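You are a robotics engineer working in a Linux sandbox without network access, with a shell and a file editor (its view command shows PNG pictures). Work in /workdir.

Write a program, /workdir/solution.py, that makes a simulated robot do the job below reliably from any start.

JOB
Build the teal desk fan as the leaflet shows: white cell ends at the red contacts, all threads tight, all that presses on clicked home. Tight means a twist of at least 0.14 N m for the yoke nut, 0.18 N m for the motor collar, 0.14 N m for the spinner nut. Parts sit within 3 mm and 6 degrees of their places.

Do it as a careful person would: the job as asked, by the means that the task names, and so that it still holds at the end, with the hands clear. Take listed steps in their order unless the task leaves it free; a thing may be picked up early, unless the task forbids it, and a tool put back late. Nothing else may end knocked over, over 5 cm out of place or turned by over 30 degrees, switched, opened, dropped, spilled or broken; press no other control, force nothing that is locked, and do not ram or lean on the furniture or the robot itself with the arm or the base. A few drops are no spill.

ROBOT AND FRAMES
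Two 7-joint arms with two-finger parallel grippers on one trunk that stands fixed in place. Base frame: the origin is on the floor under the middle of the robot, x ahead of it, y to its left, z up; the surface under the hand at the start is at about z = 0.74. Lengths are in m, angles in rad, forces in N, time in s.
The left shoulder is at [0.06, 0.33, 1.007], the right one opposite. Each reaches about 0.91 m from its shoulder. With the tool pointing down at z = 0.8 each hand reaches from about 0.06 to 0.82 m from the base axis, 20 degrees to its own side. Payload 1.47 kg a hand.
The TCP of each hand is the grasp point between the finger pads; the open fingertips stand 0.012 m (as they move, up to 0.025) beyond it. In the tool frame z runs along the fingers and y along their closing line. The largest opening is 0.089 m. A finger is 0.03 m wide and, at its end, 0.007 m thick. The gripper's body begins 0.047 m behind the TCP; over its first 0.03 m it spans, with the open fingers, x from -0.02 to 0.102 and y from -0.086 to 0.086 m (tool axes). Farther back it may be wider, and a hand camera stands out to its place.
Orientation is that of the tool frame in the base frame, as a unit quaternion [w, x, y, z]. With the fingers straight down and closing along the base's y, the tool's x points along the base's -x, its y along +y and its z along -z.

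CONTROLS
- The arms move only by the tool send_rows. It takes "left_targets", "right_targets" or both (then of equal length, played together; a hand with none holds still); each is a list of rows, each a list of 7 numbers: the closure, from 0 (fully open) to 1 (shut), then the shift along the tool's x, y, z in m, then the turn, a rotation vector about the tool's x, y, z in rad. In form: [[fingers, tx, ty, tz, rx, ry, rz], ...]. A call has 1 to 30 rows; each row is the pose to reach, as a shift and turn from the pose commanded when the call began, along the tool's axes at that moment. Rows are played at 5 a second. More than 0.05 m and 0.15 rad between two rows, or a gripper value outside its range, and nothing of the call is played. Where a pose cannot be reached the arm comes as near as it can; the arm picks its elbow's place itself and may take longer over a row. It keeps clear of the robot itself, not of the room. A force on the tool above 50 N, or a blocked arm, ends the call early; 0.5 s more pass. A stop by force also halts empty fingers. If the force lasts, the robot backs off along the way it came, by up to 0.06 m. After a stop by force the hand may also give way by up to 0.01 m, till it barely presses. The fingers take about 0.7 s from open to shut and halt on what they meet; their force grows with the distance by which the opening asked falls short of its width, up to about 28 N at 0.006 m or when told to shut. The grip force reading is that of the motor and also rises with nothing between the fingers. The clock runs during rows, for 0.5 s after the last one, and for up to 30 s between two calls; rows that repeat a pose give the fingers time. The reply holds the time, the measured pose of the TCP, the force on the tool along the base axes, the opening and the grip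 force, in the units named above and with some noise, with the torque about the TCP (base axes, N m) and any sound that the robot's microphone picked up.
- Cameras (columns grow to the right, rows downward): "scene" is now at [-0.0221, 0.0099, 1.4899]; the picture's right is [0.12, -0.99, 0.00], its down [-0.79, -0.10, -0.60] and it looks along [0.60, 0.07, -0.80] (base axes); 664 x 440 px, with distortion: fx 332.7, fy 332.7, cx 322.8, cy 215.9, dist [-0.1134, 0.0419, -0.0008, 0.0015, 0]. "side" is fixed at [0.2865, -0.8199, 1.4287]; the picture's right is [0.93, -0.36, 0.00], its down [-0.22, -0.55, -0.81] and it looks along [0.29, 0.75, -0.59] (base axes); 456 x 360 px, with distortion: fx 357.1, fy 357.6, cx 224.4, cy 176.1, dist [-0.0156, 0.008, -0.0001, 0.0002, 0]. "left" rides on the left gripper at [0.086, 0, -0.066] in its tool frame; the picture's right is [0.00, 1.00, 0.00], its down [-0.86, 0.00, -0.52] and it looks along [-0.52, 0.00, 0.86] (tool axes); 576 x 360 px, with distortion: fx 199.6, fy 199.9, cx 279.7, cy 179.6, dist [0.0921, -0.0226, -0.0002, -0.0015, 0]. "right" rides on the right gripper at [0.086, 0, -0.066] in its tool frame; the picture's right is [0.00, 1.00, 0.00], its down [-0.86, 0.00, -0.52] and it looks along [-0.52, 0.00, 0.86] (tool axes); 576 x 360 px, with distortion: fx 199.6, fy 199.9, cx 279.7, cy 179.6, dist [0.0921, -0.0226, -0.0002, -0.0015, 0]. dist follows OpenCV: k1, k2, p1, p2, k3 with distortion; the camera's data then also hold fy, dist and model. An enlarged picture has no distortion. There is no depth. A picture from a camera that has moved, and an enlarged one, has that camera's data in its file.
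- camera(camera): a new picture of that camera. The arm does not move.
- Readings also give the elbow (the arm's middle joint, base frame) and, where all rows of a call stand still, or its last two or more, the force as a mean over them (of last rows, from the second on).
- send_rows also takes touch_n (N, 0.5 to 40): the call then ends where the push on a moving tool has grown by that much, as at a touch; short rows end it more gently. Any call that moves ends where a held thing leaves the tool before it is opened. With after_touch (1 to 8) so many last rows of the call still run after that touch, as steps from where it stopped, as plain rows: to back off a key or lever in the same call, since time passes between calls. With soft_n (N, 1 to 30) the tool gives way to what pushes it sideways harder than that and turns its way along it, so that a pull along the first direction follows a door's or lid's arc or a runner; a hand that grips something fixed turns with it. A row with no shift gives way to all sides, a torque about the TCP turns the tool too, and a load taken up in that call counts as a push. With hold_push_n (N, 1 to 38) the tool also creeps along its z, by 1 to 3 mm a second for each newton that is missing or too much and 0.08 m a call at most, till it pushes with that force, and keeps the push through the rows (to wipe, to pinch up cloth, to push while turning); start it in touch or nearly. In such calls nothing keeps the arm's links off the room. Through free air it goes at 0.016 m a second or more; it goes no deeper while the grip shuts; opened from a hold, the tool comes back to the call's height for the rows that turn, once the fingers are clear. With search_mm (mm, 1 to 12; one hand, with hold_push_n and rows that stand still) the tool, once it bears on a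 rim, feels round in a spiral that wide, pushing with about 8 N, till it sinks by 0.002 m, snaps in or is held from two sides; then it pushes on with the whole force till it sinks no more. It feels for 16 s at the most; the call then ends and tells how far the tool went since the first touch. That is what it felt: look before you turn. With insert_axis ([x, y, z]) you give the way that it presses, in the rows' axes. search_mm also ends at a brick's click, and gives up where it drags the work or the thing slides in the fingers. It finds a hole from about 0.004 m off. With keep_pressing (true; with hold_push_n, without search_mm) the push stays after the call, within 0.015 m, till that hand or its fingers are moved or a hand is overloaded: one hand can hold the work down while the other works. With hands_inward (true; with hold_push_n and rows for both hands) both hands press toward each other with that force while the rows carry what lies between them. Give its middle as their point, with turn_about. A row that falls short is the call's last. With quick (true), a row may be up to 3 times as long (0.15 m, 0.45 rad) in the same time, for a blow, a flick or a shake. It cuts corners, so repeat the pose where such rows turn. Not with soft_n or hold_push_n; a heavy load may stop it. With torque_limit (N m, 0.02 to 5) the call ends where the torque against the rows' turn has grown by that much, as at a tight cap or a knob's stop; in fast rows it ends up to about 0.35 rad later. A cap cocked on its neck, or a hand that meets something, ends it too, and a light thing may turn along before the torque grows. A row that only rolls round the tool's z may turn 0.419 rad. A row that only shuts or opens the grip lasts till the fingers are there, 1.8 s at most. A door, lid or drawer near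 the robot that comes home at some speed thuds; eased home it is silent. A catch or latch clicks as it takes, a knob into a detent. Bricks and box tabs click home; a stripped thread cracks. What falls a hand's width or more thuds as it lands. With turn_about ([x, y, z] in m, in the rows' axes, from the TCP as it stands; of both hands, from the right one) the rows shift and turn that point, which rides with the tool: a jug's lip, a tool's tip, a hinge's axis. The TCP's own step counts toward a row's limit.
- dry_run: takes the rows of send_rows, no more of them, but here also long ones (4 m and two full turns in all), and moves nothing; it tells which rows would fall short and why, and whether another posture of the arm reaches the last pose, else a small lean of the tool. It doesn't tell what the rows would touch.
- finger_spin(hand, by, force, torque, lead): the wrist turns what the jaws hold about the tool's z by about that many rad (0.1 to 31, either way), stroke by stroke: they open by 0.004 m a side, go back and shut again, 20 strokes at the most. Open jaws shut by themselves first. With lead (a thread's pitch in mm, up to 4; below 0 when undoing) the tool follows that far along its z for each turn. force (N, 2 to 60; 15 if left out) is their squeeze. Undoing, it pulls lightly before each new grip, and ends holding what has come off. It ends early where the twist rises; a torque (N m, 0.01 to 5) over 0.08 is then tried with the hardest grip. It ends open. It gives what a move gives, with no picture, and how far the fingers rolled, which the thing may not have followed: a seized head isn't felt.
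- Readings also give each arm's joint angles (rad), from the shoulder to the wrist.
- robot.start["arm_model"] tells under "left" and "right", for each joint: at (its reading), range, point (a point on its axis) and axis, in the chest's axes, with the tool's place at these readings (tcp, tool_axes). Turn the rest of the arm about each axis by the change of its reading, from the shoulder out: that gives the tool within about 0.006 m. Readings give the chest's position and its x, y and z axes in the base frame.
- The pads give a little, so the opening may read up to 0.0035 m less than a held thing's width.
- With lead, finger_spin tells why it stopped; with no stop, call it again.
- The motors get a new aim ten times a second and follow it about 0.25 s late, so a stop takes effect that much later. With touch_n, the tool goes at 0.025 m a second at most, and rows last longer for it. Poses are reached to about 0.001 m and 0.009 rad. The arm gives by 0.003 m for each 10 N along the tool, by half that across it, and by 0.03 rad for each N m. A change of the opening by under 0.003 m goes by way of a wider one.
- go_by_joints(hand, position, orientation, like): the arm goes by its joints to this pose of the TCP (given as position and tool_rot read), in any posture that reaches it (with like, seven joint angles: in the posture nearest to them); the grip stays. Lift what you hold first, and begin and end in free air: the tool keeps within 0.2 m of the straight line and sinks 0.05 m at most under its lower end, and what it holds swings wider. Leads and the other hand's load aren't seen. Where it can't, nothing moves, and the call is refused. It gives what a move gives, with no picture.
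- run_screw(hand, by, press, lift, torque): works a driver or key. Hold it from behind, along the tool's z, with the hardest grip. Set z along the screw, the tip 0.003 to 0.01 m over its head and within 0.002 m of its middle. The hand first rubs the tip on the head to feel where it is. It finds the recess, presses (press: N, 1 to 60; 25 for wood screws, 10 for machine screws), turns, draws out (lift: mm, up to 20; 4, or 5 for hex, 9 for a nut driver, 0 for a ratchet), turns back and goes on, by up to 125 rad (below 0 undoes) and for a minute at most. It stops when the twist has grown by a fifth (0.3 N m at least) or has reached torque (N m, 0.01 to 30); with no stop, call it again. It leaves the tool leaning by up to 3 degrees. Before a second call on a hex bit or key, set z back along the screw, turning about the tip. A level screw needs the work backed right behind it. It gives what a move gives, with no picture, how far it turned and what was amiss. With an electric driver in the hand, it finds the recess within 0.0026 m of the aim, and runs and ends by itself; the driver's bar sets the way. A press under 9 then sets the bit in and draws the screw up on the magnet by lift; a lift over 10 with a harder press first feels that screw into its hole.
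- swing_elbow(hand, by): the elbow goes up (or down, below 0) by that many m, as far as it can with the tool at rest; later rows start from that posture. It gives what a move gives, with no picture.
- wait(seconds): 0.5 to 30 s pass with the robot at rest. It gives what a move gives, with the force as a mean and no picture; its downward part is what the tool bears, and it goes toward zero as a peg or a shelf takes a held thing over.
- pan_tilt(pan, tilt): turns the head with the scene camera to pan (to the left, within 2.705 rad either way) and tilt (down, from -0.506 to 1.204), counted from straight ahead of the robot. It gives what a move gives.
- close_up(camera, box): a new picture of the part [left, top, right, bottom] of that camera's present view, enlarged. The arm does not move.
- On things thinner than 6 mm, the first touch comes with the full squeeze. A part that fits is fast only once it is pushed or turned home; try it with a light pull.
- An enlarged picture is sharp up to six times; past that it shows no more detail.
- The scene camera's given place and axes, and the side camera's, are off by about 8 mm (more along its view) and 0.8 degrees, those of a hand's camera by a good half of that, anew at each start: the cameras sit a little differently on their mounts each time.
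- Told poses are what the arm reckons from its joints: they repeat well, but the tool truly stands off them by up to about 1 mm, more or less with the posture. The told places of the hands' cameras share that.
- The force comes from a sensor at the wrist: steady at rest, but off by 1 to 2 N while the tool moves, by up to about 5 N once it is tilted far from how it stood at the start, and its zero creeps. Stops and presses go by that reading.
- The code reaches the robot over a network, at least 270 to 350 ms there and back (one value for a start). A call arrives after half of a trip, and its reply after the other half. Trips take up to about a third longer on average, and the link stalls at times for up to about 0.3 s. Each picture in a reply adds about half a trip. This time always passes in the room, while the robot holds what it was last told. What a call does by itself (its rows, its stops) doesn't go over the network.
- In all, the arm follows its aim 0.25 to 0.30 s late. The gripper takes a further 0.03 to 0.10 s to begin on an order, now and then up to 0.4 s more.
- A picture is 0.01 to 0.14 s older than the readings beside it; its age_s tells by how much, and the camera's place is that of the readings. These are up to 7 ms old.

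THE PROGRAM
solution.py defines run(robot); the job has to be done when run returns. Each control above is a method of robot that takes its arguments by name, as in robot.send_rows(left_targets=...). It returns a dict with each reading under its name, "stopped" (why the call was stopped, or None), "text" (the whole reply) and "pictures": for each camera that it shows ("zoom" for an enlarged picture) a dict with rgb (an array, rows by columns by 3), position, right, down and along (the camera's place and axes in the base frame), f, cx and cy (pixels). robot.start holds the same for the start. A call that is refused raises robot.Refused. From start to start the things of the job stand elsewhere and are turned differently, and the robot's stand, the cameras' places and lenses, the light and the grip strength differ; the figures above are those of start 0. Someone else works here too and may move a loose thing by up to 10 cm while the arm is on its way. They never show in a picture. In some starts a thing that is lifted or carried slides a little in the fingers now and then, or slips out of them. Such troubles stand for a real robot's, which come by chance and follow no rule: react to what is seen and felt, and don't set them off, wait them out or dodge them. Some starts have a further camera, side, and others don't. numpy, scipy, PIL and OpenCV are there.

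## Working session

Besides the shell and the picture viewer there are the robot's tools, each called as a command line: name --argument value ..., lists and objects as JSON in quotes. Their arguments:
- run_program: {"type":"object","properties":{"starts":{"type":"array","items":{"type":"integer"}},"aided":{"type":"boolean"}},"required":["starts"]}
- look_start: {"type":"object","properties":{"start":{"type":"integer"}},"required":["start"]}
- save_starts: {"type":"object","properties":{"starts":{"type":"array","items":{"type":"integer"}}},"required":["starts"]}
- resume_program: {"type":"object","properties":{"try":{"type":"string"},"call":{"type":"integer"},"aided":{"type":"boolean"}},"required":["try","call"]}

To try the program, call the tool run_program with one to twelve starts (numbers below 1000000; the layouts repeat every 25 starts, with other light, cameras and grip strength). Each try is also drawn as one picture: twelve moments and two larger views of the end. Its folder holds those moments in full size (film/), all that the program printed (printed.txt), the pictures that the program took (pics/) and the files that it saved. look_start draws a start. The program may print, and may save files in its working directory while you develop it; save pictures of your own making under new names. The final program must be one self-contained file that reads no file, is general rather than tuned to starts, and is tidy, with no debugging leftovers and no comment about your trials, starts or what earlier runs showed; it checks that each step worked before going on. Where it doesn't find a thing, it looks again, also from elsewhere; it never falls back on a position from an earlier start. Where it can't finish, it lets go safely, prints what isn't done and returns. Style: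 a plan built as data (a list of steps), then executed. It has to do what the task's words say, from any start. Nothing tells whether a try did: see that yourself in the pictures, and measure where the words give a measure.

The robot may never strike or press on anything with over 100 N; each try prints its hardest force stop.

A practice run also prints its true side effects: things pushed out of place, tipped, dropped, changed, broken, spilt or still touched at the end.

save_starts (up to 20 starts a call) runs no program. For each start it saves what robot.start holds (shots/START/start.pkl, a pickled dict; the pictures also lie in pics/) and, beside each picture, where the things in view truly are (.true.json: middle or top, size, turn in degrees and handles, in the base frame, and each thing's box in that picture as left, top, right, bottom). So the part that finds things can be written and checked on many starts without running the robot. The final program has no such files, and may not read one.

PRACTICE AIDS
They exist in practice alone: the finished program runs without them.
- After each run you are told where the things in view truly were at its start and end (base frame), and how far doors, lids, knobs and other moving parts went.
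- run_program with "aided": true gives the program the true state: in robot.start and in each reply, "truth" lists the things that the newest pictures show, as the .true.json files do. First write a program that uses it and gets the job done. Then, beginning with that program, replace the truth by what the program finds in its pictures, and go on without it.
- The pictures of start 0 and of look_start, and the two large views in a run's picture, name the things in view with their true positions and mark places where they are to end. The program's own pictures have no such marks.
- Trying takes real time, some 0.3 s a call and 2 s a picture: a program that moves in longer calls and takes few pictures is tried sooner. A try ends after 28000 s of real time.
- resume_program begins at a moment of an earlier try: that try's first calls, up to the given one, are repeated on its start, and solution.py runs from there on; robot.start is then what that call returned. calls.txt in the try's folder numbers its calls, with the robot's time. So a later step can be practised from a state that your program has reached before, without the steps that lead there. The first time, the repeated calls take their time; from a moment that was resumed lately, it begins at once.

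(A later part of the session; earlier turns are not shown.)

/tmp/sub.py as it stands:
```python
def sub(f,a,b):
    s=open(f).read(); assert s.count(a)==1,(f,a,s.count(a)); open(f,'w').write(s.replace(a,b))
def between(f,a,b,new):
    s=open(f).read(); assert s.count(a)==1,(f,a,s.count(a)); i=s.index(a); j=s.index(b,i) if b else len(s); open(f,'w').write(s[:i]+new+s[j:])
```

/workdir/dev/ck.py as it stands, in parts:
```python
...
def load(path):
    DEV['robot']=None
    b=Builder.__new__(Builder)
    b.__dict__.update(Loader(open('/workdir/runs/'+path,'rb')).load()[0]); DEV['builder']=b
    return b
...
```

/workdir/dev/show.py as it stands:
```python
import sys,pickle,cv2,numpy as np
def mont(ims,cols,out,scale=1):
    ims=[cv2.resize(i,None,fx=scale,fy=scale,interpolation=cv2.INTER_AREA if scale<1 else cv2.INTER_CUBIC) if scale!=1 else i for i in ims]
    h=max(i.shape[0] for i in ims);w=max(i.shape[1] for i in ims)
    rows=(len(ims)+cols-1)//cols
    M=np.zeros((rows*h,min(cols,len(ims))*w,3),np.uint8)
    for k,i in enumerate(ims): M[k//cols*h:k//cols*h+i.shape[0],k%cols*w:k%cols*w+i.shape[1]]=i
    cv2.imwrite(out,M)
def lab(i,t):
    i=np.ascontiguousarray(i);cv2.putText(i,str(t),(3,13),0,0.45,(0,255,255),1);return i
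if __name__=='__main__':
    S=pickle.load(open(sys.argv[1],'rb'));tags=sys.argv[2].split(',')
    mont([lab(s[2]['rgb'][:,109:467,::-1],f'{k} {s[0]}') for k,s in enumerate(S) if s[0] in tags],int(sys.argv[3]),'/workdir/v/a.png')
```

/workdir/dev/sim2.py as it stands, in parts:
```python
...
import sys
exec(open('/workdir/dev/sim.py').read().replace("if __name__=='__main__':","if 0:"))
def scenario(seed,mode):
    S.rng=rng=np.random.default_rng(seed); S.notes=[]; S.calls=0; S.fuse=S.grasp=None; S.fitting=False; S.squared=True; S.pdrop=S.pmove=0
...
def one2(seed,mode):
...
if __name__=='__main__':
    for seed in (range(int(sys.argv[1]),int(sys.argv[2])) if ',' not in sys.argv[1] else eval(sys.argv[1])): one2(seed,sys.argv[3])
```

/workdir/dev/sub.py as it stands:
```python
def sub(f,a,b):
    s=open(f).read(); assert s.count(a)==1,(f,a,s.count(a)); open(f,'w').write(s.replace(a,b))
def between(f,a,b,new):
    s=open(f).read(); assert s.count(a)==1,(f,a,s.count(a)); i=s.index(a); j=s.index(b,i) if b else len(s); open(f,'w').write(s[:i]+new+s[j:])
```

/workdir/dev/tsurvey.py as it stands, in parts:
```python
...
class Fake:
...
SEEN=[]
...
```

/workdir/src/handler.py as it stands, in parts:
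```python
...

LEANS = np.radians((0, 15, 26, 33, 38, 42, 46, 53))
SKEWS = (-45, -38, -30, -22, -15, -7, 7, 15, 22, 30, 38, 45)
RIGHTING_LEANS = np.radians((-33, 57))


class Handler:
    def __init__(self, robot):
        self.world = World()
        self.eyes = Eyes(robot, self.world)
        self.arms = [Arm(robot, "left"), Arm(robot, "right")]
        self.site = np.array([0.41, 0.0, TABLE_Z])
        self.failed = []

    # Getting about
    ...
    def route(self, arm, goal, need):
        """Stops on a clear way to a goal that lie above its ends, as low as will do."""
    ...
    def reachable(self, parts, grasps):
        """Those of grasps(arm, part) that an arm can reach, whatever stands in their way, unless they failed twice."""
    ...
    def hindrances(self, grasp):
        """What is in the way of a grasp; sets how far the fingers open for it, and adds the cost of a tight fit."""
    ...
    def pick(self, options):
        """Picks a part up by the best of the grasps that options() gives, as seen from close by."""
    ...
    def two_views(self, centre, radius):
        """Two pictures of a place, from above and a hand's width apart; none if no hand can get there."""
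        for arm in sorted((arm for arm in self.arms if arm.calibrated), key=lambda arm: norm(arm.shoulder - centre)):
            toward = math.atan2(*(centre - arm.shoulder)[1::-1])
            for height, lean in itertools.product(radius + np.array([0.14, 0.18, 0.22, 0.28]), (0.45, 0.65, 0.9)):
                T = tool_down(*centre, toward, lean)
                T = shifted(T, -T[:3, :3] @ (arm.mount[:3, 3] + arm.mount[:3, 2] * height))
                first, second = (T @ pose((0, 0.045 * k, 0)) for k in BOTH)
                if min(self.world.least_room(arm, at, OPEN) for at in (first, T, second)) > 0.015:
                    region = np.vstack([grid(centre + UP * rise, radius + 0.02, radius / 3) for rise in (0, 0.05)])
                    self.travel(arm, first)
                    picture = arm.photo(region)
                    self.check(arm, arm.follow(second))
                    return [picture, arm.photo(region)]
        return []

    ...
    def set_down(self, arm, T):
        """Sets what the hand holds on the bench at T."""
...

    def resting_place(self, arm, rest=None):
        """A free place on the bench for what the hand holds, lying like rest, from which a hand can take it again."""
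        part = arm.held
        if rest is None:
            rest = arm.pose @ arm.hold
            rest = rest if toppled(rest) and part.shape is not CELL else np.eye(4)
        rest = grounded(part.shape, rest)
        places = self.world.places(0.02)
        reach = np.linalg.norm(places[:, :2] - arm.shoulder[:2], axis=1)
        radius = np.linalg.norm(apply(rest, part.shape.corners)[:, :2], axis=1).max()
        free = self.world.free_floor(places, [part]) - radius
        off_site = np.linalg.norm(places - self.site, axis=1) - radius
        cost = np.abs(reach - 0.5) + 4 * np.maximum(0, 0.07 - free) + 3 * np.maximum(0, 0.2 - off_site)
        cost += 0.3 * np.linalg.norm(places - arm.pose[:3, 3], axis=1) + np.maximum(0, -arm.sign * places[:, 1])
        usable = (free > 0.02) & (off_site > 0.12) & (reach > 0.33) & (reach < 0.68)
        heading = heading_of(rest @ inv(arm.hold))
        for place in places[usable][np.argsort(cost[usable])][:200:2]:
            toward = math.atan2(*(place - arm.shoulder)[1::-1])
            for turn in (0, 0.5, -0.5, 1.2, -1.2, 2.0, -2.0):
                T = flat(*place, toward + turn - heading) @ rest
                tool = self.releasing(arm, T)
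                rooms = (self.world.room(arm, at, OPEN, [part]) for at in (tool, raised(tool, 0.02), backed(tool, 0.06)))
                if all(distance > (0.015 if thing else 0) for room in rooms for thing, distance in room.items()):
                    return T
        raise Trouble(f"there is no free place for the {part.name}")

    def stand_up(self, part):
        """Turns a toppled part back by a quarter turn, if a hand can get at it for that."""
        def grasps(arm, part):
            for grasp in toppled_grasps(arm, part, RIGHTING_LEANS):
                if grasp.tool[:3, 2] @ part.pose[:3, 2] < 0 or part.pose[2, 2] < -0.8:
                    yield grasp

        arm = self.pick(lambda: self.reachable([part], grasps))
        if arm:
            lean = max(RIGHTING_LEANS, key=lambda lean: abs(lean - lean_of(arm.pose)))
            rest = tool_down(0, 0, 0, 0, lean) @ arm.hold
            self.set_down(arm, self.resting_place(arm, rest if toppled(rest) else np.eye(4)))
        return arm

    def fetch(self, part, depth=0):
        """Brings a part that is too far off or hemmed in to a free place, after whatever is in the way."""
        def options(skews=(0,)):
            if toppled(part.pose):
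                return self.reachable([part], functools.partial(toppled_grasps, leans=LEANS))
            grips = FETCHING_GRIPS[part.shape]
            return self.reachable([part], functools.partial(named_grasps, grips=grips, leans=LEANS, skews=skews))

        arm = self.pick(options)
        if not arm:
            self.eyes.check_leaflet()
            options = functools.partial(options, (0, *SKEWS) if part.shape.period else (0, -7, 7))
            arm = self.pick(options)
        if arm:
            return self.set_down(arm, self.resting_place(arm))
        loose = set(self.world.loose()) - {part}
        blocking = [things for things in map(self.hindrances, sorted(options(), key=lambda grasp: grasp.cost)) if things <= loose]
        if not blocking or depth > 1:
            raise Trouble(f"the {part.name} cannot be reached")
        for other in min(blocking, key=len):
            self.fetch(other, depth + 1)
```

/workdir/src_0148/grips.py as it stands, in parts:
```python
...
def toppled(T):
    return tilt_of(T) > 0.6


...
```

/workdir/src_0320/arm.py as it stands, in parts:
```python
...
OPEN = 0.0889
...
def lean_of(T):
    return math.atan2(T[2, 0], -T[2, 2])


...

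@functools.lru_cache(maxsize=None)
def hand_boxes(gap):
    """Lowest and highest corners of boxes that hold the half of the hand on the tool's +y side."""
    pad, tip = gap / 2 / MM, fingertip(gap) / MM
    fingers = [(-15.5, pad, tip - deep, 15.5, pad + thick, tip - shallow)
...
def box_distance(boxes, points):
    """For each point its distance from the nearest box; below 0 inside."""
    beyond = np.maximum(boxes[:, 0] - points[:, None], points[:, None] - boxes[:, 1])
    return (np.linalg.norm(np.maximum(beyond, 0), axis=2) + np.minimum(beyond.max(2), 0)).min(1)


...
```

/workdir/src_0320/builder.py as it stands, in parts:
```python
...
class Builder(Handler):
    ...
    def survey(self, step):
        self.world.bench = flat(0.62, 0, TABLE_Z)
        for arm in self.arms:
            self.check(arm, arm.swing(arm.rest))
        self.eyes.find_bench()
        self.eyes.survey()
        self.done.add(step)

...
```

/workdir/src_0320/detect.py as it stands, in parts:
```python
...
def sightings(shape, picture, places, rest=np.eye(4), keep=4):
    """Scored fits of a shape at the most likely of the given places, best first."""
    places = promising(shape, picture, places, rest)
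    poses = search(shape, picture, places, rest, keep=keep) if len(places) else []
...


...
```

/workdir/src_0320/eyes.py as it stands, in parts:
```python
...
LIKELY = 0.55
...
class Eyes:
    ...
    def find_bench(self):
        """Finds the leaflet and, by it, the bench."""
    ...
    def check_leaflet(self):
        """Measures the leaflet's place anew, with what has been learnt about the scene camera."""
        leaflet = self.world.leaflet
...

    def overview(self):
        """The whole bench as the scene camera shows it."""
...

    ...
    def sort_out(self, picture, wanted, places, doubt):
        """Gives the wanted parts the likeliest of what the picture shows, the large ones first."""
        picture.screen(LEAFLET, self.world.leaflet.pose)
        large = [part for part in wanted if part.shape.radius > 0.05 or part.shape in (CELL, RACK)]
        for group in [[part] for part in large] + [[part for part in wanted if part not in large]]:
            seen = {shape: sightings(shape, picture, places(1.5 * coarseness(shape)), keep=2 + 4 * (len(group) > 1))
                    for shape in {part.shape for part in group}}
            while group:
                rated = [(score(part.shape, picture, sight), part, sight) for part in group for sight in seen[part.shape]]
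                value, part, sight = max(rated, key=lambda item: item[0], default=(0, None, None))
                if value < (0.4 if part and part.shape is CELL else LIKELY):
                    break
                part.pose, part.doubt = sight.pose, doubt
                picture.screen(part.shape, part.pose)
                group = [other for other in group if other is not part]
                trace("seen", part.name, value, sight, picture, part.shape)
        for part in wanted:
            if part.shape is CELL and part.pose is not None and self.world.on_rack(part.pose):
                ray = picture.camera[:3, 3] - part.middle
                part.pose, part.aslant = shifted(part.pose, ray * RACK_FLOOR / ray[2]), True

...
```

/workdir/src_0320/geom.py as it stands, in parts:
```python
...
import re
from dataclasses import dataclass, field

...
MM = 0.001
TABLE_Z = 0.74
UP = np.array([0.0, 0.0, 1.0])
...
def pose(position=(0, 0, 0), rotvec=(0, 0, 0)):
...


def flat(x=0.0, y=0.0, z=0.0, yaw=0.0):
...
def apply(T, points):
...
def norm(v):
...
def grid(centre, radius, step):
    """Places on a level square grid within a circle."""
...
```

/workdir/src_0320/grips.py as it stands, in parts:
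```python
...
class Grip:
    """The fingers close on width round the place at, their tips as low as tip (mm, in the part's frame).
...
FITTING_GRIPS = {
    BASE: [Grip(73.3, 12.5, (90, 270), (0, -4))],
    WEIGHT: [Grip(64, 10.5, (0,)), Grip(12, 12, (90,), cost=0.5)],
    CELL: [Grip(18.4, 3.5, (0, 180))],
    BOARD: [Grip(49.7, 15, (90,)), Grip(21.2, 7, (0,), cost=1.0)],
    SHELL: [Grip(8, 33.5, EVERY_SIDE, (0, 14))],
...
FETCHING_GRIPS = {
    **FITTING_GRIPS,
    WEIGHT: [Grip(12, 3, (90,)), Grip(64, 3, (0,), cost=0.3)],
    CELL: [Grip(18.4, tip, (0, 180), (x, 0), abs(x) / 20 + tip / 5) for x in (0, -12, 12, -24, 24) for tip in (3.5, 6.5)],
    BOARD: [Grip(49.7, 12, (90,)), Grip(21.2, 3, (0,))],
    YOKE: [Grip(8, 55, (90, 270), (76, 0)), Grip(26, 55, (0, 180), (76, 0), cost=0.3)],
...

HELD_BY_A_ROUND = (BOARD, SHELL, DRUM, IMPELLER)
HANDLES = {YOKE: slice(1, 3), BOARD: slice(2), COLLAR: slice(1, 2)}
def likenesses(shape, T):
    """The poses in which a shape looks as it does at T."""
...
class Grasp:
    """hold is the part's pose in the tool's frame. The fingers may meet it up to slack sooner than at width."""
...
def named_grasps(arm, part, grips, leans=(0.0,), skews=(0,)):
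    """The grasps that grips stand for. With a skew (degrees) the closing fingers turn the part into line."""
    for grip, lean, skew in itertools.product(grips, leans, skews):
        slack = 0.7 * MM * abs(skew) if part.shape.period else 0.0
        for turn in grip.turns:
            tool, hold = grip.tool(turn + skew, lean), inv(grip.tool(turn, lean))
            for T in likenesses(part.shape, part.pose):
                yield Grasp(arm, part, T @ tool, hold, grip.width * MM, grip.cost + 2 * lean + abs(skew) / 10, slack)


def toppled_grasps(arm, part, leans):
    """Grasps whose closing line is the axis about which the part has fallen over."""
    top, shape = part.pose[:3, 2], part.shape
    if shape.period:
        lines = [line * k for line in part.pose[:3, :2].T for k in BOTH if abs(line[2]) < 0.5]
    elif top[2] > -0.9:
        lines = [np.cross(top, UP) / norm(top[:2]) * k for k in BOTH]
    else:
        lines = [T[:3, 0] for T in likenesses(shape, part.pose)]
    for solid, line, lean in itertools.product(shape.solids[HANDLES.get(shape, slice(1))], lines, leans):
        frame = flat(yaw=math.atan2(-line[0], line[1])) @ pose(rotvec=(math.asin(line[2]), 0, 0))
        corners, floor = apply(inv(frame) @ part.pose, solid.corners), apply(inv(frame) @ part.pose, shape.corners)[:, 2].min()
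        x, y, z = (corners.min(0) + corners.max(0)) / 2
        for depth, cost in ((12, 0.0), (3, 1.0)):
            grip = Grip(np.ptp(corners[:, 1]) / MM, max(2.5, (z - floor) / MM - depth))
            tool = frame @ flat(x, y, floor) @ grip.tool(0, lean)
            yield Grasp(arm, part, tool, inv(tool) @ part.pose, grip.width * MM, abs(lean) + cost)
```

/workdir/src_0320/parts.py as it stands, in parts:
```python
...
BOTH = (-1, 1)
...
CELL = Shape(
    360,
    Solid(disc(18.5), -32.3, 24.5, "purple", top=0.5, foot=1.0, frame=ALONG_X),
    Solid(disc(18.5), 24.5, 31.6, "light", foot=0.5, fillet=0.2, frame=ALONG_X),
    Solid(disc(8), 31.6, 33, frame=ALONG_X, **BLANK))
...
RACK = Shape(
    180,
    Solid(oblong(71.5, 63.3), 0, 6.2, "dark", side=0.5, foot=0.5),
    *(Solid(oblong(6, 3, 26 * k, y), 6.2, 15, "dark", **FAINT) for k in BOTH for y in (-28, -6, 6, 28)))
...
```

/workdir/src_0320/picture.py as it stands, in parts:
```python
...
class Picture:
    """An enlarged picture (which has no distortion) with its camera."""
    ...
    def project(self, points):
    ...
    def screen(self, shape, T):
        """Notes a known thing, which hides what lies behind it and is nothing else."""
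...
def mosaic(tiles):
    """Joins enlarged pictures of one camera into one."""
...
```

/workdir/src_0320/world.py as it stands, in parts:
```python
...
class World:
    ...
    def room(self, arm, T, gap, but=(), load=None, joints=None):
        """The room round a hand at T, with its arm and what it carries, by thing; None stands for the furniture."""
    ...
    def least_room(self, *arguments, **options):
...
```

```bash
cd /workdir/src; cat > /tmp/e1.py <<'E'
from sub import *
sub('handler.py','LEANS = np.radians((0, 15, 26, 33, 38, 42, 46, 53))','LEANS = np.radians((-33, -24, -14, 0, 15, 26, 33, 38, 42, 46, 53))')
sub('handler.py','RIGHTING_LEANS = np.radians((-33, 57))\n','')
sub('grips.py','grip.cost + 2 * lean + abs(skew) / 10, slack)','grip.cost + 2 * abs(lean) + abs(skew) / 10, slack)')
between('grips.py','def toppled_grasps(arm, part, leans):',None,'''def toppled_grasps(arm, part, leans, skews=(0,)):
    """Grasps whose closing line is the axis about which the part has fallen over, or askew to that (degrees)."""
    top, shape = part.pose[:3, 2], part.shape
    if shape.period:
        lines = [line * k for line in part.pose[:3, :2].T for k in BOTH if abs(line[2]) < 0.5]
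    elif top[2] > -0.9:
        lines = [np.cross(top, UP) / norm(top[:2]) * k for k in BOTH]
    else:
        lines = [T[:3, 0] for T in likenesses(shape, part.pose)]
    for solid, line, lean, skew in itertools.product(shape.solids[HANDLES.get(shape, slice(1))], lines, leans, skews):
        slant = pose(rotvec=(0 if skew else math.asin(line[2]), 0, 0))
        frame = flat(yaw=math.atan2(-line[0], line[1]) + math.radians(skew)) @ slant
        whole = apply(inv(frame) @ part.pose, shape.corners)
        corners = whole if skew else apply(inv(frame) @ part.pose, solid.corners)
        (x, y, z), span, floor = (corners.min(0) + corners.max(0)) / 2, np.ptp(corners[:, 1]), whole[:, 2].min()
        width = min(span, *np.ptp(solid.corners, axis=0)) if skew else span
        for depth, cost in ((12, 0.0), (3, 1.0)):
            grip = Grip(width / MM, max(2.5, (z - floor) / MM - depth))
            tool = frame @ flat(x, y, floor) @ grip.tool(0, lean)
            yield Grasp(arm, part, tool, inv(tool) @ part.pose, width, abs(lean) + cost + 2 * bool(skew), span - width)


def righting_grasps(arm, part):
    """Grasps with which a toppled part can be turned back by a quarter turn."""
    for grasp in toppled_grasps(arm, part, RIGHTING_LEANS):
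        if grasp.tool[:3, 2] @ part.pose[:3, 2] < 0 or part.pose[2, 2] < -0.8:
            yield grasp
''')
sub('grips.py','HELD_BY_A_ROUND =','RIGHTING_LEANS = np.radians((-33, 57))\nHELD_BY_A_ROUND =')
between('handler.py','''        def grasps(arm, part):
            for grasp in toppled_grasps''','''        if arm:
            lean = max(''','''        arm = self.pick(lambda: self.reachable([part], righting_grasps))
''')
between('handler.py','''        def options(skews=(0,)):''','''        if arm:
            return self.set_down(arm, self.resting_place(arm))''','''        def options(askew=False):
            if toppled(part.pose):
                skews = (0, 90, -25, 25, -55, 55) if askew else (0,)
                return self.reachable([part], functools.partial(toppled_grasps, leans=LEANS, skews=skews))
            skews = (0,) if not askew else SKEWS if part.shape.period else (0, -7, 7)
            grips = FETCHING_GRIPS[part.shape]
            return self.reachable([part], functools.partial(named_grasps, grips=grips, leans=LEANS, skews=skews))

        arm = self.pick(options)
        if not arm:
            self.eyes.check_leaflet()
            options = functools.partial(options, askew=True)
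            arm = self.pick(options)
''')
sub('handler.py','SKEWS = (-45, -38, -30, -22, -15, -7, 7,','SKEWS = (-45, -38, -30, -22, -15, -7, 0, 7,')
sub('handler.py','''            for turn in (0, 0.5, -0.5, 1.2, -1.2, 2.0, -2.0):''','''            for turn in (0, 0.5, -0.5, 1.2, -1.2, 2.0, -2.0, 2.7, -2.7):''')
sub('handler.py','''                if all(distance > (0.015 if thing else 0) for room in rooms for thing, distance in room.items()):
                    return T
''','''                clear = all(distance > (0.015 if thing else 0) for room in rooms for thing, distance in room.items())
                if clear and self.handy(part, T):
                    return T
''')
sub('handler.py','''    def resting_place(self, arm, rest=None):''','''    def handy(self, part, T):
        """Whether a hand could take the part that is now held again from T, to fit it or to stand it up."""
        part.pose, part.doubt = T, 5 * MM
        grasps = righting_grasps if toppled(T) else functools.partial(named_grasps, grips=FITTING_GRIPS[part.shape])
        return any(not self.hindrances(grasp) for grasp in self.reachable([part], grasps))

    def resting_place(self, arm, rest=None):''')
sub('handler.py','''                if min(self.world.least_room(arm, at, OPEN) for at in (first, T, second)) > 0.015:
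''','''                room = min(self.world.least_room(arm, at, OPEN) for at in (first, T, second))
                if room > 0.015 and self.route(arm, first, 0.008):
''')
E
PYTHONPATH=../dev python /tmp/e1.py; cd ../dev; (OMP_NUM_THREADS=1 timeout 1500 python sim2.py 7,159,1,13,18,27,31,37 0 near > /tmp/n.txt 2>&1 &) ; OMP_NUM_THREADS=1 python sim2.py 159, 0 far; cat tsurvey.py; grep seen /workdir/runs/024_start46/log.txt | cut -c1-60 | tr '\n' ';'; ls /workdir/runs/024_start46/ /workdir/runs/024_start46/pics
```

```text
159 ok knob2 at [ 0.21 -0.22] site [0.41 0.  ] tilt 180 gap 42 fetch 0 stood 2 cpu 3  
exec(open('/workdir/dev/ck.py').read())
import glob,json,time
NAMES=dict(base='desk fan base',shell='base shell',drum='fan drum',yoke='fan yoke',impeller='desk fan impeller',cell='fan cell',board='dial board',motor='fan motor',nut='yoke nut',knob='control knob',weight='steel weight',clip='pivot clip')
def loadpic(f):
    d=json.load(open(f[:-3]+'json')); d['rgb']=cv2.imread(f)[...,::-1]; return d
class Fake:
    def __init__(s,run):
        s.start=dict(pictures=dict(scene=loadpic(f'/workdir/runs/{run}/pics/000_scene.png')))
        if os.path.exists(f'/workdir/runs/{run}/V.pkl'):
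            V=pickle.load(open(f'/workdir/runs/{run}/V.pkl','rb')); s.pics=[V['wide']]+list(V['zooms'])
        else: s.pics=[loadpic(f) for f in sorted(glob.glob(f'/workdir/runs/{run}/pics/*zoom.png'))[:7]]
    def pan_tilt(s,**k): pass
    def close_up(s,**k): return dict(pictures=dict(zoom=s.pics.pop(0)))
SEEN=[]
def trace(*a):
    if a[0]=='seen': SEEN.append(a[1:3])
for run in sys.argv[1:]:
    t=time.time(); SEEN.clear()
    r=Fake(run); w=World(); e=Eyes(r,w); e.find_bench()
    if len(r.pics)!=6:
        tiles=r.pics; e.overview=lambda: Picture(mosaic(tiles),e.scene.correction,e.scene.cast)
    e.survey()
    s=int(run.split('start')[1])%25
    tr=json.load(open(f'/workdir/shots/{s}/pics/000_scene.true.json'))['things']
    errs={}
    for p in w.standing([w.leaflet]):
        c=[x for x in tr if x['name']==NAMES.get(p.name.rstrip('12'))]
        if c:
            x=min(c,key=lambda x:norm(x['centre'][:2]-p.pose[:2,3])); errs[p.name]=((p.pose[:2,3]-x['centre'][:2])*1000,math.degrees(wrap(yaw_of(p.pose)-math.radians(x['yaw']),p.shape.period or 1e-9)))
    med=np.median([v[0] for v in errs.values()],0)
    bad={k:(v[0].round(),round(v[1])) for k,v in errs.items() if norm(v[0]-med)>12 or abs(v[1])>6 and k!='impeller'}
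    print(run,'missing',[p.name for p in w.parts.values() if p.pose is None],'low',[(n,round(v,2)) for n,v in sorted(SEEN,key=lambda x:x[1])[:3]],'bad',bad,round(time.time()-t),flush=True)
[10 10s] seen base 0.86 ;[10 10s] seen shell 0.79 ;[10 10s] seen drum 0.72 ;[10 10s] seen grille 0.75 ;[10 10s] seen yoke 0.80 ;[10 10s] seen impeller 0.95 ;[10 10s] seen cell1 0.75 ;[10 10s] seen cell2 0.65 ;[10 10s] seen cap 0.98 ;[10 10s] seen weight1 0.98 ;[10 10s] seen weight2 0.97 ;[10 10s] seen knob1 0.96 ;[10 10s] seen knob2 0.94 ;[10 10s] seen board 0.94 ;[10 10s] seen motor 0.92 ;[10 10s] seen nut 0.92 ;[10 10s] seen clip1 0.91 ;[10 10s] seen collar 0.91 ;[10 10s] seen clip2 0.90 ;[10 10s] seen spinner 0.88 ;/workdir/runs/024_start46/:
calls.txt
ck_0.pkl
ck_1.pkl
ck_99.pkl
film
film.png
log.txt
pics
printed.txt
replies.txt
solution.py

/workdir/runs/024_start46/pics:
000_left.json
000_left.png
000_right.json
000_right.png
000_scene.json
000_scene.png
000_side.json
000_side.png
005_zoom.json
005_zoom.png
006_zoom.json
006_zoom.png
007_zoom.json
007_zoom.png
008_zoom.json
008_zoom.png
009_zoom.json
009_zoom.png
010_zoom.json
010_zoom.png
011_zoom.json
011_zoom.png
```

```bash
cd /workdir/dev; cat ../src/picture.py | sed -n 1,199p; cat > d3.py <<'E'
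import sys; A=sys.argv[1:]; sys.argv=['x']
exec(open('/workdir/dev/tsurvey.py').read())
ims=[]
for run in A:
    r=Fake(run); w=World(); e=Eyes(r,w); e.find_bench()
    if len(r.pics)!=6: tiles=r.pics; pic=Picture(mosaic(tiles),e.scene.correction,e.scene.cast)
    else: pic=e.overview()
    e.overview=lambda:pic
    e.survey()
    print(run,[s for s in SEEN if s[0] in('rack','cell1','cell2')]); SEEN.clear()
    c=w.parts['cell1'].middle; u,v=pic.project(c).astype(int)
    im=cv2.resize(pic.rgb[max(0,v-60):v+60,max(0,u-80):u+80,::-1].astype(np.uint8),(480,360),interpolation=cv2.INTER_CUBIC)
    view=pic.view()
    for n in ('cell1','cell2'): view.screen(CELL,w.parts[n].pose)
    for vv in (view,pic.view()):
        ss=sightings(RACK,vv,grid(np.r_[c[:2],TABLE_Z],0.06,0.003),keep=3); print([(round(s.score,2),round(s.agreement,2),round(s.share,2),s.pose[:2,3].round(3)) for s in ss])
    ims.append(im)
cv2.imwrite('/workdir/v/a.png',np.hstack(ims))
E
python d3.py 024_start46 024_start45 024_start44
```

```text
# --------------------------------------------------------------------------
# Pictures, and fitting shapes to their edges
# --------------------------------------------------------------------------

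class Picture:
    """An enlarged picture (which has no distortion) with its camera."""

    def __init__(self, data, correction=np.eye(4), cast=0.0):
        self.rgb = np.asarray(data["rgb"], np.float32)
        self.smooth = cv2.GaussianBlur(self.rgb, (0, 0), 1.0)
        axes = np.array([data["right"], data["down"], data["along"]], float).T
        self.told = pose(data["position"], Rotation.from_matrix(axes).as_rotvec())
        self.camera = self.told @ correction
        self.cast = cast
        self.f, self.centre = float(data["f"]), np.array([data["cx"], data["cy"]], float)
        self.size = np.array(self.rgb.shape[1::-1])
        self.screens = []
        self.taken = np.zeros(self.rgb.shape[:2], np.uint8)
        self.clues, self.cluttered = {}, False

    def view(self, cluttered=False):
        """A copy in which more things can be noted. In a cluttered one, what is sought may lie on them."""
        view = copy.copy(self)
        view.screens, view.taken, view.clues, view.cluttered = list(self.screens), self.taken.copy(), {}, cluttered
        return view

    def pixels(self, points):
        """Pixels of points given in the camera's frame."""
        return self.f * points[..., :2] / np.maximum(points[..., 2:], 1e-3) + self.centre

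    def project(self, points):
        return self.pixels(apply(inv(self.camera), points))

    def shows(self, pixels, margin=0.0):
        return np.all((pixels >= margin) & (pixels <= self.size - 1 - margin), -1)

    def grain(self, point):
        """The size of a pixel at that point."""
        return float(apply(inv(self.camera), point)[2]) / self.f

    def screen(self, shape, T):
        """Notes a known thing, which hides what lies behind it and is nothing else."""
        self.screens.append((shape.solids, inv(T)))
        for solid in shape.solids:
            corners = apply(inv(self.camera) @ T, solid.corners)
            if corners[:, 2].min() > 5 * MM:
                cv2.fillConvexPoly(self.taken, cv2.convexHull(np.rint(self.pixels(corners)).astype(np.int32)), 1)

    def screened(self, points):
        hidden = np.zeros(len(points), bool)
        for solids, back in self.screens:
            doubt = ~hidden & (sample(self.taken, self.project(points)[None])[0] > 0 if len(points) else False)
            hidden[doubt] = hidden_by(solids, apply(back, points[doubt]), apply(back, self.camera[:3, 3]))
        return hidden


def sample(image, pixels):
    places = pixels.astype(np.float32)
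    return cv2.remap(image, places[..., 0], places[..., 1], cv2.INTER_LINEAR, borderMode=cv2.BORDER_REPLICATE)


def mosaic(tiles):
    """Joins enlarged pictures of one camera into one."""
    f = min(tile["f"] for tile in tiles)
    boxes = [(np.array([[0, 0], tile["rgb"].shape[1::-1]]) - [tile["cx"], tile["cy"]]) * f / tile["f"] for tile in tiles]
    low = np.min([box[0] for box in boxes], 0)
    size = tuple(int(x) for x in np.max([box[1] for box in boxes], 0) - low)
    total = np.zeros((size[1], size[0], 4), np.float32)
    for tile, box in zip(tiles, boxes):
        rows, columns = (np.minimum(np.arange(n), np.arange(n)[::-1]) for n in tile["rgb"].shape[:2])
        share = np.outer(np.minimum(rows, 20) + 0.01, np.minimum(columns, 20) + 0.01)[..., None]
        layer = np.concatenate([tile["rgb"] * share, share], 2).astype(np.float32)
        total += cv2.warpAffine(layer, np.c_[np.eye(2) * f / tile["f"], box[0] - low], size)
    return dict(tiles[0], rgb=total[..., :3] / np.maximum(total[..., 3:], 1e-9), f=f, cx=-low[0], cy=-low[1])


class EdgeView:
    """The edges of a shape that one picture should show, and where it does show them."""

    STEP = 0.5
    NOISE = 2.0

    def __init__(self, shape, picture, to_camera):
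        self.picture = picture
        self.grain = max(float(apply(to_camera, shape.middle)[2]), 0.03) / picture.f
        points, ways, out, trust = seen_edges(shape.solids, inv(to_camera)[:3, 3], max(4 * self.grain, 0.5 * MM))
        seen = picture.shows(picture.pixels(apply(to_camera, points)), 4)
        seen[seen] = ~picture.screened(apply(picture.camera @ to_camera, points[seen] + 0.3 * MM * out[seen]))
        self.points, self.ways, self.trust = points[seen], ways[seen], trust[seen]
        self.share = float(self.trust.sum() / max(trust.sum(), 1e-6))

    def steepness(self, to_camera, count):
        """How fast the colour changes across each edge, at count steps to either side."""
        self.at = self.picture.pixels(apply(to_camera, self.points))
        way = self.picture.pixels(apply(to_camera, self.points + 1e-4 * self.ways)) - self.at
        way /= np.linalg.norm(way, axis=1, keepdims=True) + 1e-12
        self.normals, self.found = way[:, ::-1] * [1, -1], self.at
        if not len(way):
            return np.zeros((0, 2 * count + 1))
        across = self.at[:, None] + np.arange(-count - 1, count + 2)[:, None] * self.STEP * self.normals[:, None]
        profile = sum(sample(self.picture.smooth, across + k * way[:, None]) for k in (-3, -1.5, 0, 1.5, 3)) / 5
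        return np.linalg.norm(profile[:, 2:] - profile[:, :-2], axis=2) / (2 * self.STEP)

    def match(self, to_camera, reach):
        """Looks across each edge, up to reach pixels, for the step in colour that belongs to it."""
        count = int(reach / self.STEP) + 1
        slope, offsets = self.steepness(to_camera, count + 1), np.arange(-count, count + 1) * self.STEP
        left, middle, right = slope[:, :-2], slope[:, 1:-1], slope[:, 2:]
        worth = np.where((middle >= left) & (middle > right) & (middle > self.NOISE), np.sqrt(middle), 0)
        best = np.argmax(worth * np.exp(-1.5 * (offsets / reach) ** 2), 1)
        a, b, c, worth = (x[np.arange(len(best)), best] for x in (left, middle, right, worth))
        offset = offsets[best] + self.STEP * np.clip(0.5 * (a - c) / np.minimum(a - 2 * b + c, -1e-6), -1, 1)
        self.found = self.at + offset[:, None] * self.normals
        self.weight = self.trust * ramp(worth ** 2, self.NOISE, 4 * self.NOISE)

    def misses(self, to_camera):
        return np.sum((self.picture.pixels(apply(to_camera, self.points)) - self.found) * self.normals, 1)

    def support(self, to_camera):
        """How much of the edges the picture shows where they should be."""
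        near = np.exp(-0.5 * (self.misses(to_camera) / max(1.0, 0.25 * MM / self.grain)) ** 2)
        return float(np.sum(np.minimum(2 * self.weight, self.trust) * near))


@dataclass
class Fit:
    values: np.ndarray
    doubt: np.ndarray
    agreement: float
    share: float
    views: list
    pose: np.ndarray = None
    score: float = 0.0


def adjust(shape, pictures, placing, spread, reach, start=0.0):
    """Finds the values for which placing(values), the shape's pose in each camera, fits the pictures."""
    free = np.flatnonzero(spread)
    values, stiffness = np.zeros(len(spread)) + start, 1 / np.array(spread, float)[free] ** 2
    for k, fraction in enumerate((1, 0.8, 0.6, 0.45, 0.3, 0.2, 0, 0)):
        places = placing(values)
        if k in (0, 4):
            views = [EdgeView(shape, picture, place) for picture, place in zip(pictures, places)]
        moved = [placing(values + 1e-6 * np.eye(len(spread))[j]) for j in free]
        normal, pull = np.diag(stiffness), values[free] * stiffness
        for i, view in enumerate(views):
            span = max(2.0, max(fraction * reach, 0.35 * MM) / view.grain)
            view.match(places[i], span)
            miss = view.misses(places[i])
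            slopes = np.array([view.misses(other[i]) - miss for other in moved]).T / 1e-6
            weight = 0.3 * view.weight / (miss ** 2 + (span / 3) ** 2)
            normal, pull = normal + slopes.T @ (slopes * weight[:, None]), pull + slopes.T @ (weight * miss)
        values[free] -= np.linalg.solve(normal, pull)
    doubt = np.zeros(len(spread))
    doubt[free] = np.sqrt(np.diag(np.linalg.inv(normal)))
    support = sum(view.support(place) for view, place in zip(views, placing(values)))
    agreement = support / max(sum(view.trust.sum() for view in views), 1e-6)
    return Fit(values, doubt, float(agreement), max(view.share for view in views), views)


def fit(shape, pictures, T, spread, reach, frame=None, start=0.0):
    """Fits a pose, which may shift and turn by about spread along the axes of frame."""
    frame = pose(apply(T, shape.middle)) if frame is None else frame
    rest, cameras = inv(frame) @ T, [inv(picture.camera) @ frame for picture in pictures]
    result = adjust(shape, pictures, lambda x: [camera @ nudge(x) @ rest for camera in cameras], spread, reach, start)
    result.pose = frame @ nudge(result.values) @ rest
    return result


TRIALS = np.vstack([np.zeros(6), qmc.Halton(6, seed=0).random(4000) * 2 - 1])


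def fit_widely(shape, picture, T, spread, frame=None):
    """Tries poses all over three times the spread, and fits the best of them."""
    frame = pose(apply(T, shape.middle)) if frame is None else frame
    rest, camera = inv(frame) @ T, inv(picture.camera) @ frame
    view = EdgeView(shape, picture, camera @ rest)
    sizes = np.array(spread) * (1, 1, 1, *[shape.radius] * 3)
    trials = 3 * TRIALS[:, np.argsort(np.argsort(-sizes))] * spread
    count = int(3 * norm(sizes) / view.grain / view.STEP) + 1
    steep = np.sqrt(np.minimum(view.steepness(camera @ rest, count), 12 * view.NOISE))
    steep = maximum_filter1d(steep, 1 + 2 * int(0.2 * MM / view.grain / view.STEP), axis=1)
    slopes = np.array([view.misses(camera @ nudge(1e-6 * step) @ rest) for step in np.eye(6)]) / 1e-6
    moves = trials @ slopes / view.STEP
    merits = steep[np.arange(len(steep)), np.clip(np.rint(moves).astype(int) + count, 0, 2 * count)] @ view.trust
    best = fit(shape, [picture], T, spread, 1.5 * MM, frame)
    for _ in range(4):
        k = np.argmax(merits)
        other = fit(shape, [picture], T, spread, MM, frame, trials[k])
        best = other if other.agreement > best.agreement + 0.02 else best
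        merits[np.linalg.norm((trials - trials[k]) * (1, 1, 1, *[shape.radius] * 3), axis=1) < 1.5 * MM] = 0
    return best


def on_level(shape, shift=20 * MM, turn=0.3, T=np.eye(4)):
    """The spread of a thing that rests on a level surface."""
    return (shift, shift, 0, 0, 0, turn if shape.period or abs(T[2, 2]) < 0.9 else 0)
024_start46 [('cell1', 0.7489463090896606), ('cell2', 0.6463916897773743)]
[(0.55, 0.7, 0.79, array([0.53, 0.02])), (0.52, 0.49, 0.83, array([0.53, 0.03])), (0.51, 0.54, 0.86, array([0.53, 0.02]))]
[(0.55, 0.7, 0.79, array([0.53, 0.02])), (0.52, 0.49, 0.83, array([0.53, 0.03])), (0.51, 0.54, 0.86, array([0.53, 0.02]))]
024_start45 [('cell1', 0.8064160346984863), ('cell2', 0.789151668548584), ('rack', 0.7746021747589111)]
[]
[]
024_start44 [('cell1', 0.8442372679710388), ('cell2', 0.8156137466430664), ('rack', 0.9390590786933899)]
[]
[]
```

View /workdir/v/a.png

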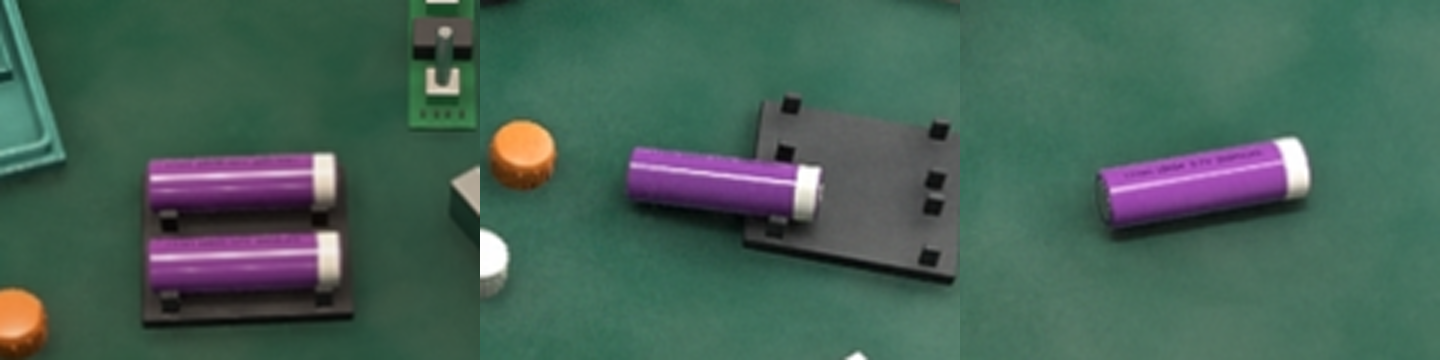

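```bash
cd /workdir/src; cat > /tmp/e1.py <<'E'
from sub import *
sub('eyes.py','if value < (0.4 if part and part.shape is CELL else LIKELY):','if value < (0.42 if part and part.shape in (CELL, RACK) else LIKELY):')
E
PYTHONPATH=../dev python /tmp/e1.py; cd ../dev; grep -n "cap\|STEP [123] " ../runs/021_start37/log.txt | cut -c1-140 | head -20; cat mklay.py; cat /tmp/n.txt | cut -c1-200
```

```text
24:[10 9s] === STEP 1 base 
25:[16 9s] candidate cap 0.57 [ 0.84 -0.4   0.75] 0.00 
26:[16 9s] VIEWS cap [ 0.84 -0.4   0.74] 0.05 #1
27:[16 9s] candidate cap 0.57 [ 0.81 -0.39  0.76] 1.57 
28:[16 9s] candidate cap 0.53 [ 0.97 -0.63  0.76] 1.57 
29:[16 9s] VIEWS cap [ 0.97 -0.63  0.74] 0.05 #2
30:[16 9s] VIEWS cap [ 0.75 -0.43  0.74] 0.12 #3
31:[16 9s] VIEWS cap [ 0.6  -0.06  0.74] 0.12 #4
32:[16 9s] VIEWS cap [0.74 0.13 0.74] 0.12 #5
33:[16 9s] VIEWS cap [0.48 0.12 0.74] 0.12 #6
34:[16 9s] VIEWS cap [0.81 0.37 0.74] 0.12 #7
35:[16 9s] VIEWS cap [ 0.8  -0.39  0.74] 0.12 #8
36:[16 9s] VIEWS cap [ 0.63 -0.39  0.74] 0.12 #9
37:[16 9s] VIEWS cap [ 0.79 -0.56  0.74] 0.12 #10
38:[16 9s] VIEWS cap [ 0.62 -0.56  0.74] 0.12 #11
39:[16 9s] VIEWS cap [ 0.8  -0.22  0.74] 0.12 #12
40:[16 9s] VIEWS cap [ 0.97 -0.4   0.74] 0.12 #13
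41:[16 9s] VIEWS cap [ 0.63 -0.22  0.74] 0.12 #14
42:[16 9s] VIEWS cap [ 0.96 -0.57  0.74] 0.12 #15
43:[16 9s] VIEWS cap [ 0.97 -0.23  0.74] 0.12 #16
exec(open('/workdir/dev/tsurvey.py').read().split('for run in sys.argv')[0])
f='/workdir/dev/layouts.pkl'; LAY=pickle.load(open(f,'rb')) if os.path.exists(f) else {}
for run in sys.argv[1:]:
    if os.path.exists(f'/workdir/runs/{run}/ck_1.pkl'): w=load(run+'/ck_1.pkl').world
    else:
        r=Fake(run); w=World(); e=Eyes(r,w); e.find_bench()
        if len(r.pics)!=6:
            tiles=r.pics; e.overview=lambda: Picture(mosaic(tiles),e.scene.correction,e.scene.cast)
        e.survey()
    s=int(run.split('start')[1])%25
    tr=json.load(open(f'/workdir/shots/{s}/pics/000_scene.true.json'))['things']; errs={}
    for p in w.standing([w.leaflet]):
        c=[x for x in tr if x['name']==NAMES.get(p.name.rstrip('12'))]
        if c:
            x=min(c,key=lambda x:norm(x['centre'][:2]-p.pose[:2,3])); errs[p.name]=((p.pose[:2,3]-x['centre'][:2])*1000,math.degrees(wrap(yaw_of(p.pose)-math.radians(x['yaw']),p.shape.period or 1e-9)))
    med=np.median([v[0] for v in errs.values()],0)
    bad={k:(v[0].round(),round(v[1])) for k,v in errs.items() if norm(v[0]-med)>12 or abs(v[1])>6 and k!='impeller'}
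    print(run,s,'missing',[p.name for p in w.parts.values() if p.pose is None],'bias',med,'bad',bad,flush=True)
    LAY[s]=dict({p.name:shifted(p.pose,-np.r_[med,0]*MM) for p in w.standing()},bench=shifted(w.bench,-np.r_[med,0]*MM))
pickle.dump(LAY,open(f,'wb'))
```

```bash
cd /workdir/dev; grep -v "VIEWS" ../runs/021_start37/log.txt | sed -n 24,75p | grep -n "cap\|STEP" | cut -c1-140 | head -20; rm ../runs/024_start46/ck_1.pkl; python mklay.py 024_start46; python - <<'E'
import pickle,numpy as np
exec(open('/workdir/dev/ck.py').read())
b=load('021_start37/ck_3.pkl'); p=b.world.parts['cap']; print(p.pose,p.searches)
f='/workdir/dev/layouts.pkl'; L=pickle.load(open(f,'rb'))
if p.pose is not None: L[12]['cap']=p.pose; pickle.dump(L,open(f,'wb'))
E
ls /workdir/runs | grep -E "start(16|41)$"; sleep 100; cat /tmp/n.txt | cut -c1-200
```

```text
1:[10 9s] === STEP 1 base 
2:[16 9s] candidate cap 0.57 [ 0.84 -0.4   0.75] 0.00 
3:[16 9s] candidate cap 0.57 [ 0.81 -0.39  0.76] 1.57 
4:[16 9s] candidate cap 0.53 [ 0.97 -0.63  0.76] 1.57 
35:[63 131s] === STEP 2 weight 
36:[70 134s] candidate cap 0.64 [ 0.83 -0.38  0.76] 1.57 
37:[74 143s] on mat cap 0.97 [ 0.85 -0.4   0.75] 0.00 #64
38:[74 143s] spot cap 0.97 #65
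024_start46 21 missing [] bias [-2.54 -2.55] bad {}
[[ 1.    0.    0.    0.85]
 [ 0.    1.    0.   -0.4 ]
 [ 0.    0.    1.    0.74]
 [ 0.    0.    0.    1.  ]] 1
024_start41
```

```bash
cd /workdir/dev; ps aux | grep "sim2" | head -3; cat /tmp/n.txt; python mklay.py 024_start41; cat > /tmp/p.py <<'E'
import sys,cProfile,pstats; sys.argv=['x']
exec(open('/workdir/dev/sim2.py').read().replace("if __name__=='__main__':\n    for seed in (","if 0:\n    for seed in ("))
cProfile.run("one2(14,'near')",'/tmp/prof'); pstats.Stats('/tmp/prof').sort_stats('cumtime').print_stats(22)
E
OMP_NUM_THREADS=1 timeout 300 python /tmp/p.py | cut -c1-150 | tail -32
```

```text
agent     8736  0.0  0.0   7696  3240 ?        S    03:26   0:00 timeout 1500 python sim2.py 7,159,1,13,18,27,31,37 0 near
agent     8838  0.0  0.0   4320  2664 ?        S    03:30   0:00 grep sim2
7 FAIL x knob2 at [ 0.02 -0.08] site [0.5  0.06] tilt 90 gap 3 fetch 3 stood 0 cpu 226  ['knob: the knob2 cannot be reached']
024_start41 16 missing [] bias [-28.53  -9.8 ] bad {}
Thu Dec 24 03:31:18 2026    /tmp/prof

         12676268 function calls (12661461 primitive calls) in 47.347 seconds

   Ordered by: cumulative time
   List reduced from 406 to 22 due to restriction <22>

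   ncalls  tottime  percall  cumtime  percall filename:lineno(function)
        1    0.000    0.000   47.347   47.347 {built-in method builtins.exec}
        1    0.000    0.000   47.347   47.347 <string>:1(<module>)
        1    0.000    0.000   47.347   47.347 <string>:34(one2)
        1    0.000    0.000   47.218   47.218 /workdir/src/builder.py:47(carry_out)
        1    0.000    0.000   46.987   46.987 /workdir/src/builder.py:308(screw_on)
        2    0.000    0.000   46.951   23.475 /workdir/src/builder.py:195(offers)
        1    0.000    0.000   46.513   46.513 /workdir/src/builder.py:160(bring)
     6361    0.454    0.000   46.245    0.007 /workdir/src/world.py:98(room)
        3    0.001    0.000   45.159   15.053 /workdir/src/handler.py:201(pick)
        5    0.001    0.000   44.427    8.885 /workdir/src/handler.py:169(best_grasp)
      374    0.038    0.000   43.588    0.117 /workdir/src/handler.py:150(hindrances)
     7041    0.280    0.000   40.266    0.006 /workdir/src/world.py:87(gaps)
        1    0.000    0.000   39.973   39.973 <string>:96(fetch)
        1    0.000    0.000   39.973   39.973 /workdir/src/handler.py:392(fetch)
    65433   10.250    0.000   37.536    0.001 /workdir/src/arm.py:58(box_distance)
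   586049   26.597    0.000   26.597    0.000 {method 'reduce' of 'numpy.ufunc' objects}
    79444    0.038    0.000   17.439    0.000 {method 'max' of 'numpy.ndarray' objects}
     8326    0.562    0.000    2.555    0.000 /workdir/src/arm.py:145(solve)
   292816    0.099    0.000    2.216    0.000 {method 'min' of 'numpy.ndarray' objects}
```

```bash
pkill -f sim2.py; cd /workdir/src; cat > /tmp/e1.py <<'E'
from sub import *
between('arm.py','    beyond = np.maximum(boxes[:, 0] - points[:, None]','\n\n@functools.lru_cache(maxsize=None)\ndef fingers_shape','''    x, y, z = (np.maximum(boxes[:, 0, k, None] - points[:, k], points[:, k] - boxes[:, 1, k, None]) for k in range(3))
    outside = np.sqrt(sum(np.maximum(beyond, 0) ** 2 for beyond in (x, y, z)))
    return (outside + np.minimum(np.maximum(np.maximum(x, y), z), 0)).min(0)
''')
between('handler.py','LEANS = np.radians((-33','class Handler','')
sub('grips.py','RIGHTING_LEANS = np','''LEANS = np.radians((-33, -24, -14, 0, 15, 26, 33, 38, 42, 46, 53))
SKEWS = (-45, -38, -30, -22, -15, -7, 0, 7, 15, 22, 30, 38, 45)
RIGHTING_LEANS = np''')
sub('geom.py','import dataclass, field','import dataclass, replace')
s=open('grips.py').read()+'''

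def fetching_grasps(arm, part, awkward):
    """Grasps by which a part can be moved. The awkward ones are askew, or near an edge of the fingers."""
    if toppled(part.pose):
        grasps = list(toppled_grasps(arm, part, LEANS, (0, 90, -25, 25, -55, 55) if awkward else (0,)))
    else:
        skews = (0,) if not awkward else SKEWS if part.shape.period else (0, -7, 7)
        grasps = list(named_grasps(arm, part, FETCHING_GRIPS[part.shape], LEANS, skews))
    shifts = [pose((11 * MM * k, 0, 0)) for k in BOTH if awkward]
    return grasps + [replace(grasp, tool=grasp.tool @ shift, hold=inv(shift) @ grasp.hold, cost=grasp.cost + 1)
                     for grasp in grasps if abs(lean_of(grasp.tool)) < 0.01 for shift in shifts]
'''
open('grips.py','w').write(s)
between('handler.py','''        def options(askew=False):''','''        if arm:
            return self.set_down(arm, self.resting_place(arm))''','''        def options(awkward=True):
            return self.reachable([part], functools.partial(fetching_grasps, awkward=awkward))

        arm = self.pick(functools.partial(options, awkward=False))
        if not arm:
            self.eyes.check_leaflet()
            arm = self.pick(options)
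''')
E
PYTHONPATH=../dev python /tmp/e1.py; grep -n "field(" *.py; cd ../dev; (OMP_NUM_THREADS=1 timeout 560 python sim2.py 200 400 near > /tmp/n.txt 2>&1 &) ; OMP_NUM_THREADS=1 python sim2.py 7,14,32 0 near;  OMP_NUM_THREADS=1 timeout 480 python sim2.py 400 700 far > /tmp/f.txt; grep -c . /tmp/n.txt /tmp/f.txt; grep -v "ok.*cpu [0-9]*  $" /tmp/n.txt /tmp/f.txt | cut -c1-220
```

```text
7 FAIL x knob2 at [ 0.02 -0.08] site [0.5  0.06] tilt 90 gap 3 fetch 3 stood 0 cpu 69  ['knob: the knob2 cannot be reached']
14 ok collar at [0.04 0.1 ] site [0.39 0.02] tilt 0 gap 3 fetch 1 stood 0 cpu 12  
32 ok motor at [0.04 0.12] site [0.41 0.  ] tilt 0 gap 25 fetch 1 stood 0 cpu 5  
/tmp/n.txt:75
/tmp/f.txt:163
/tmp/f.txt:506 FAIL x clip2 at [ 0.01 -0.1 ] site [0.41 0.  ] tilt 0 gap 10 fetch 3 stood 0 cpu 179  ['clip: the clip2 cannot be reached']
```

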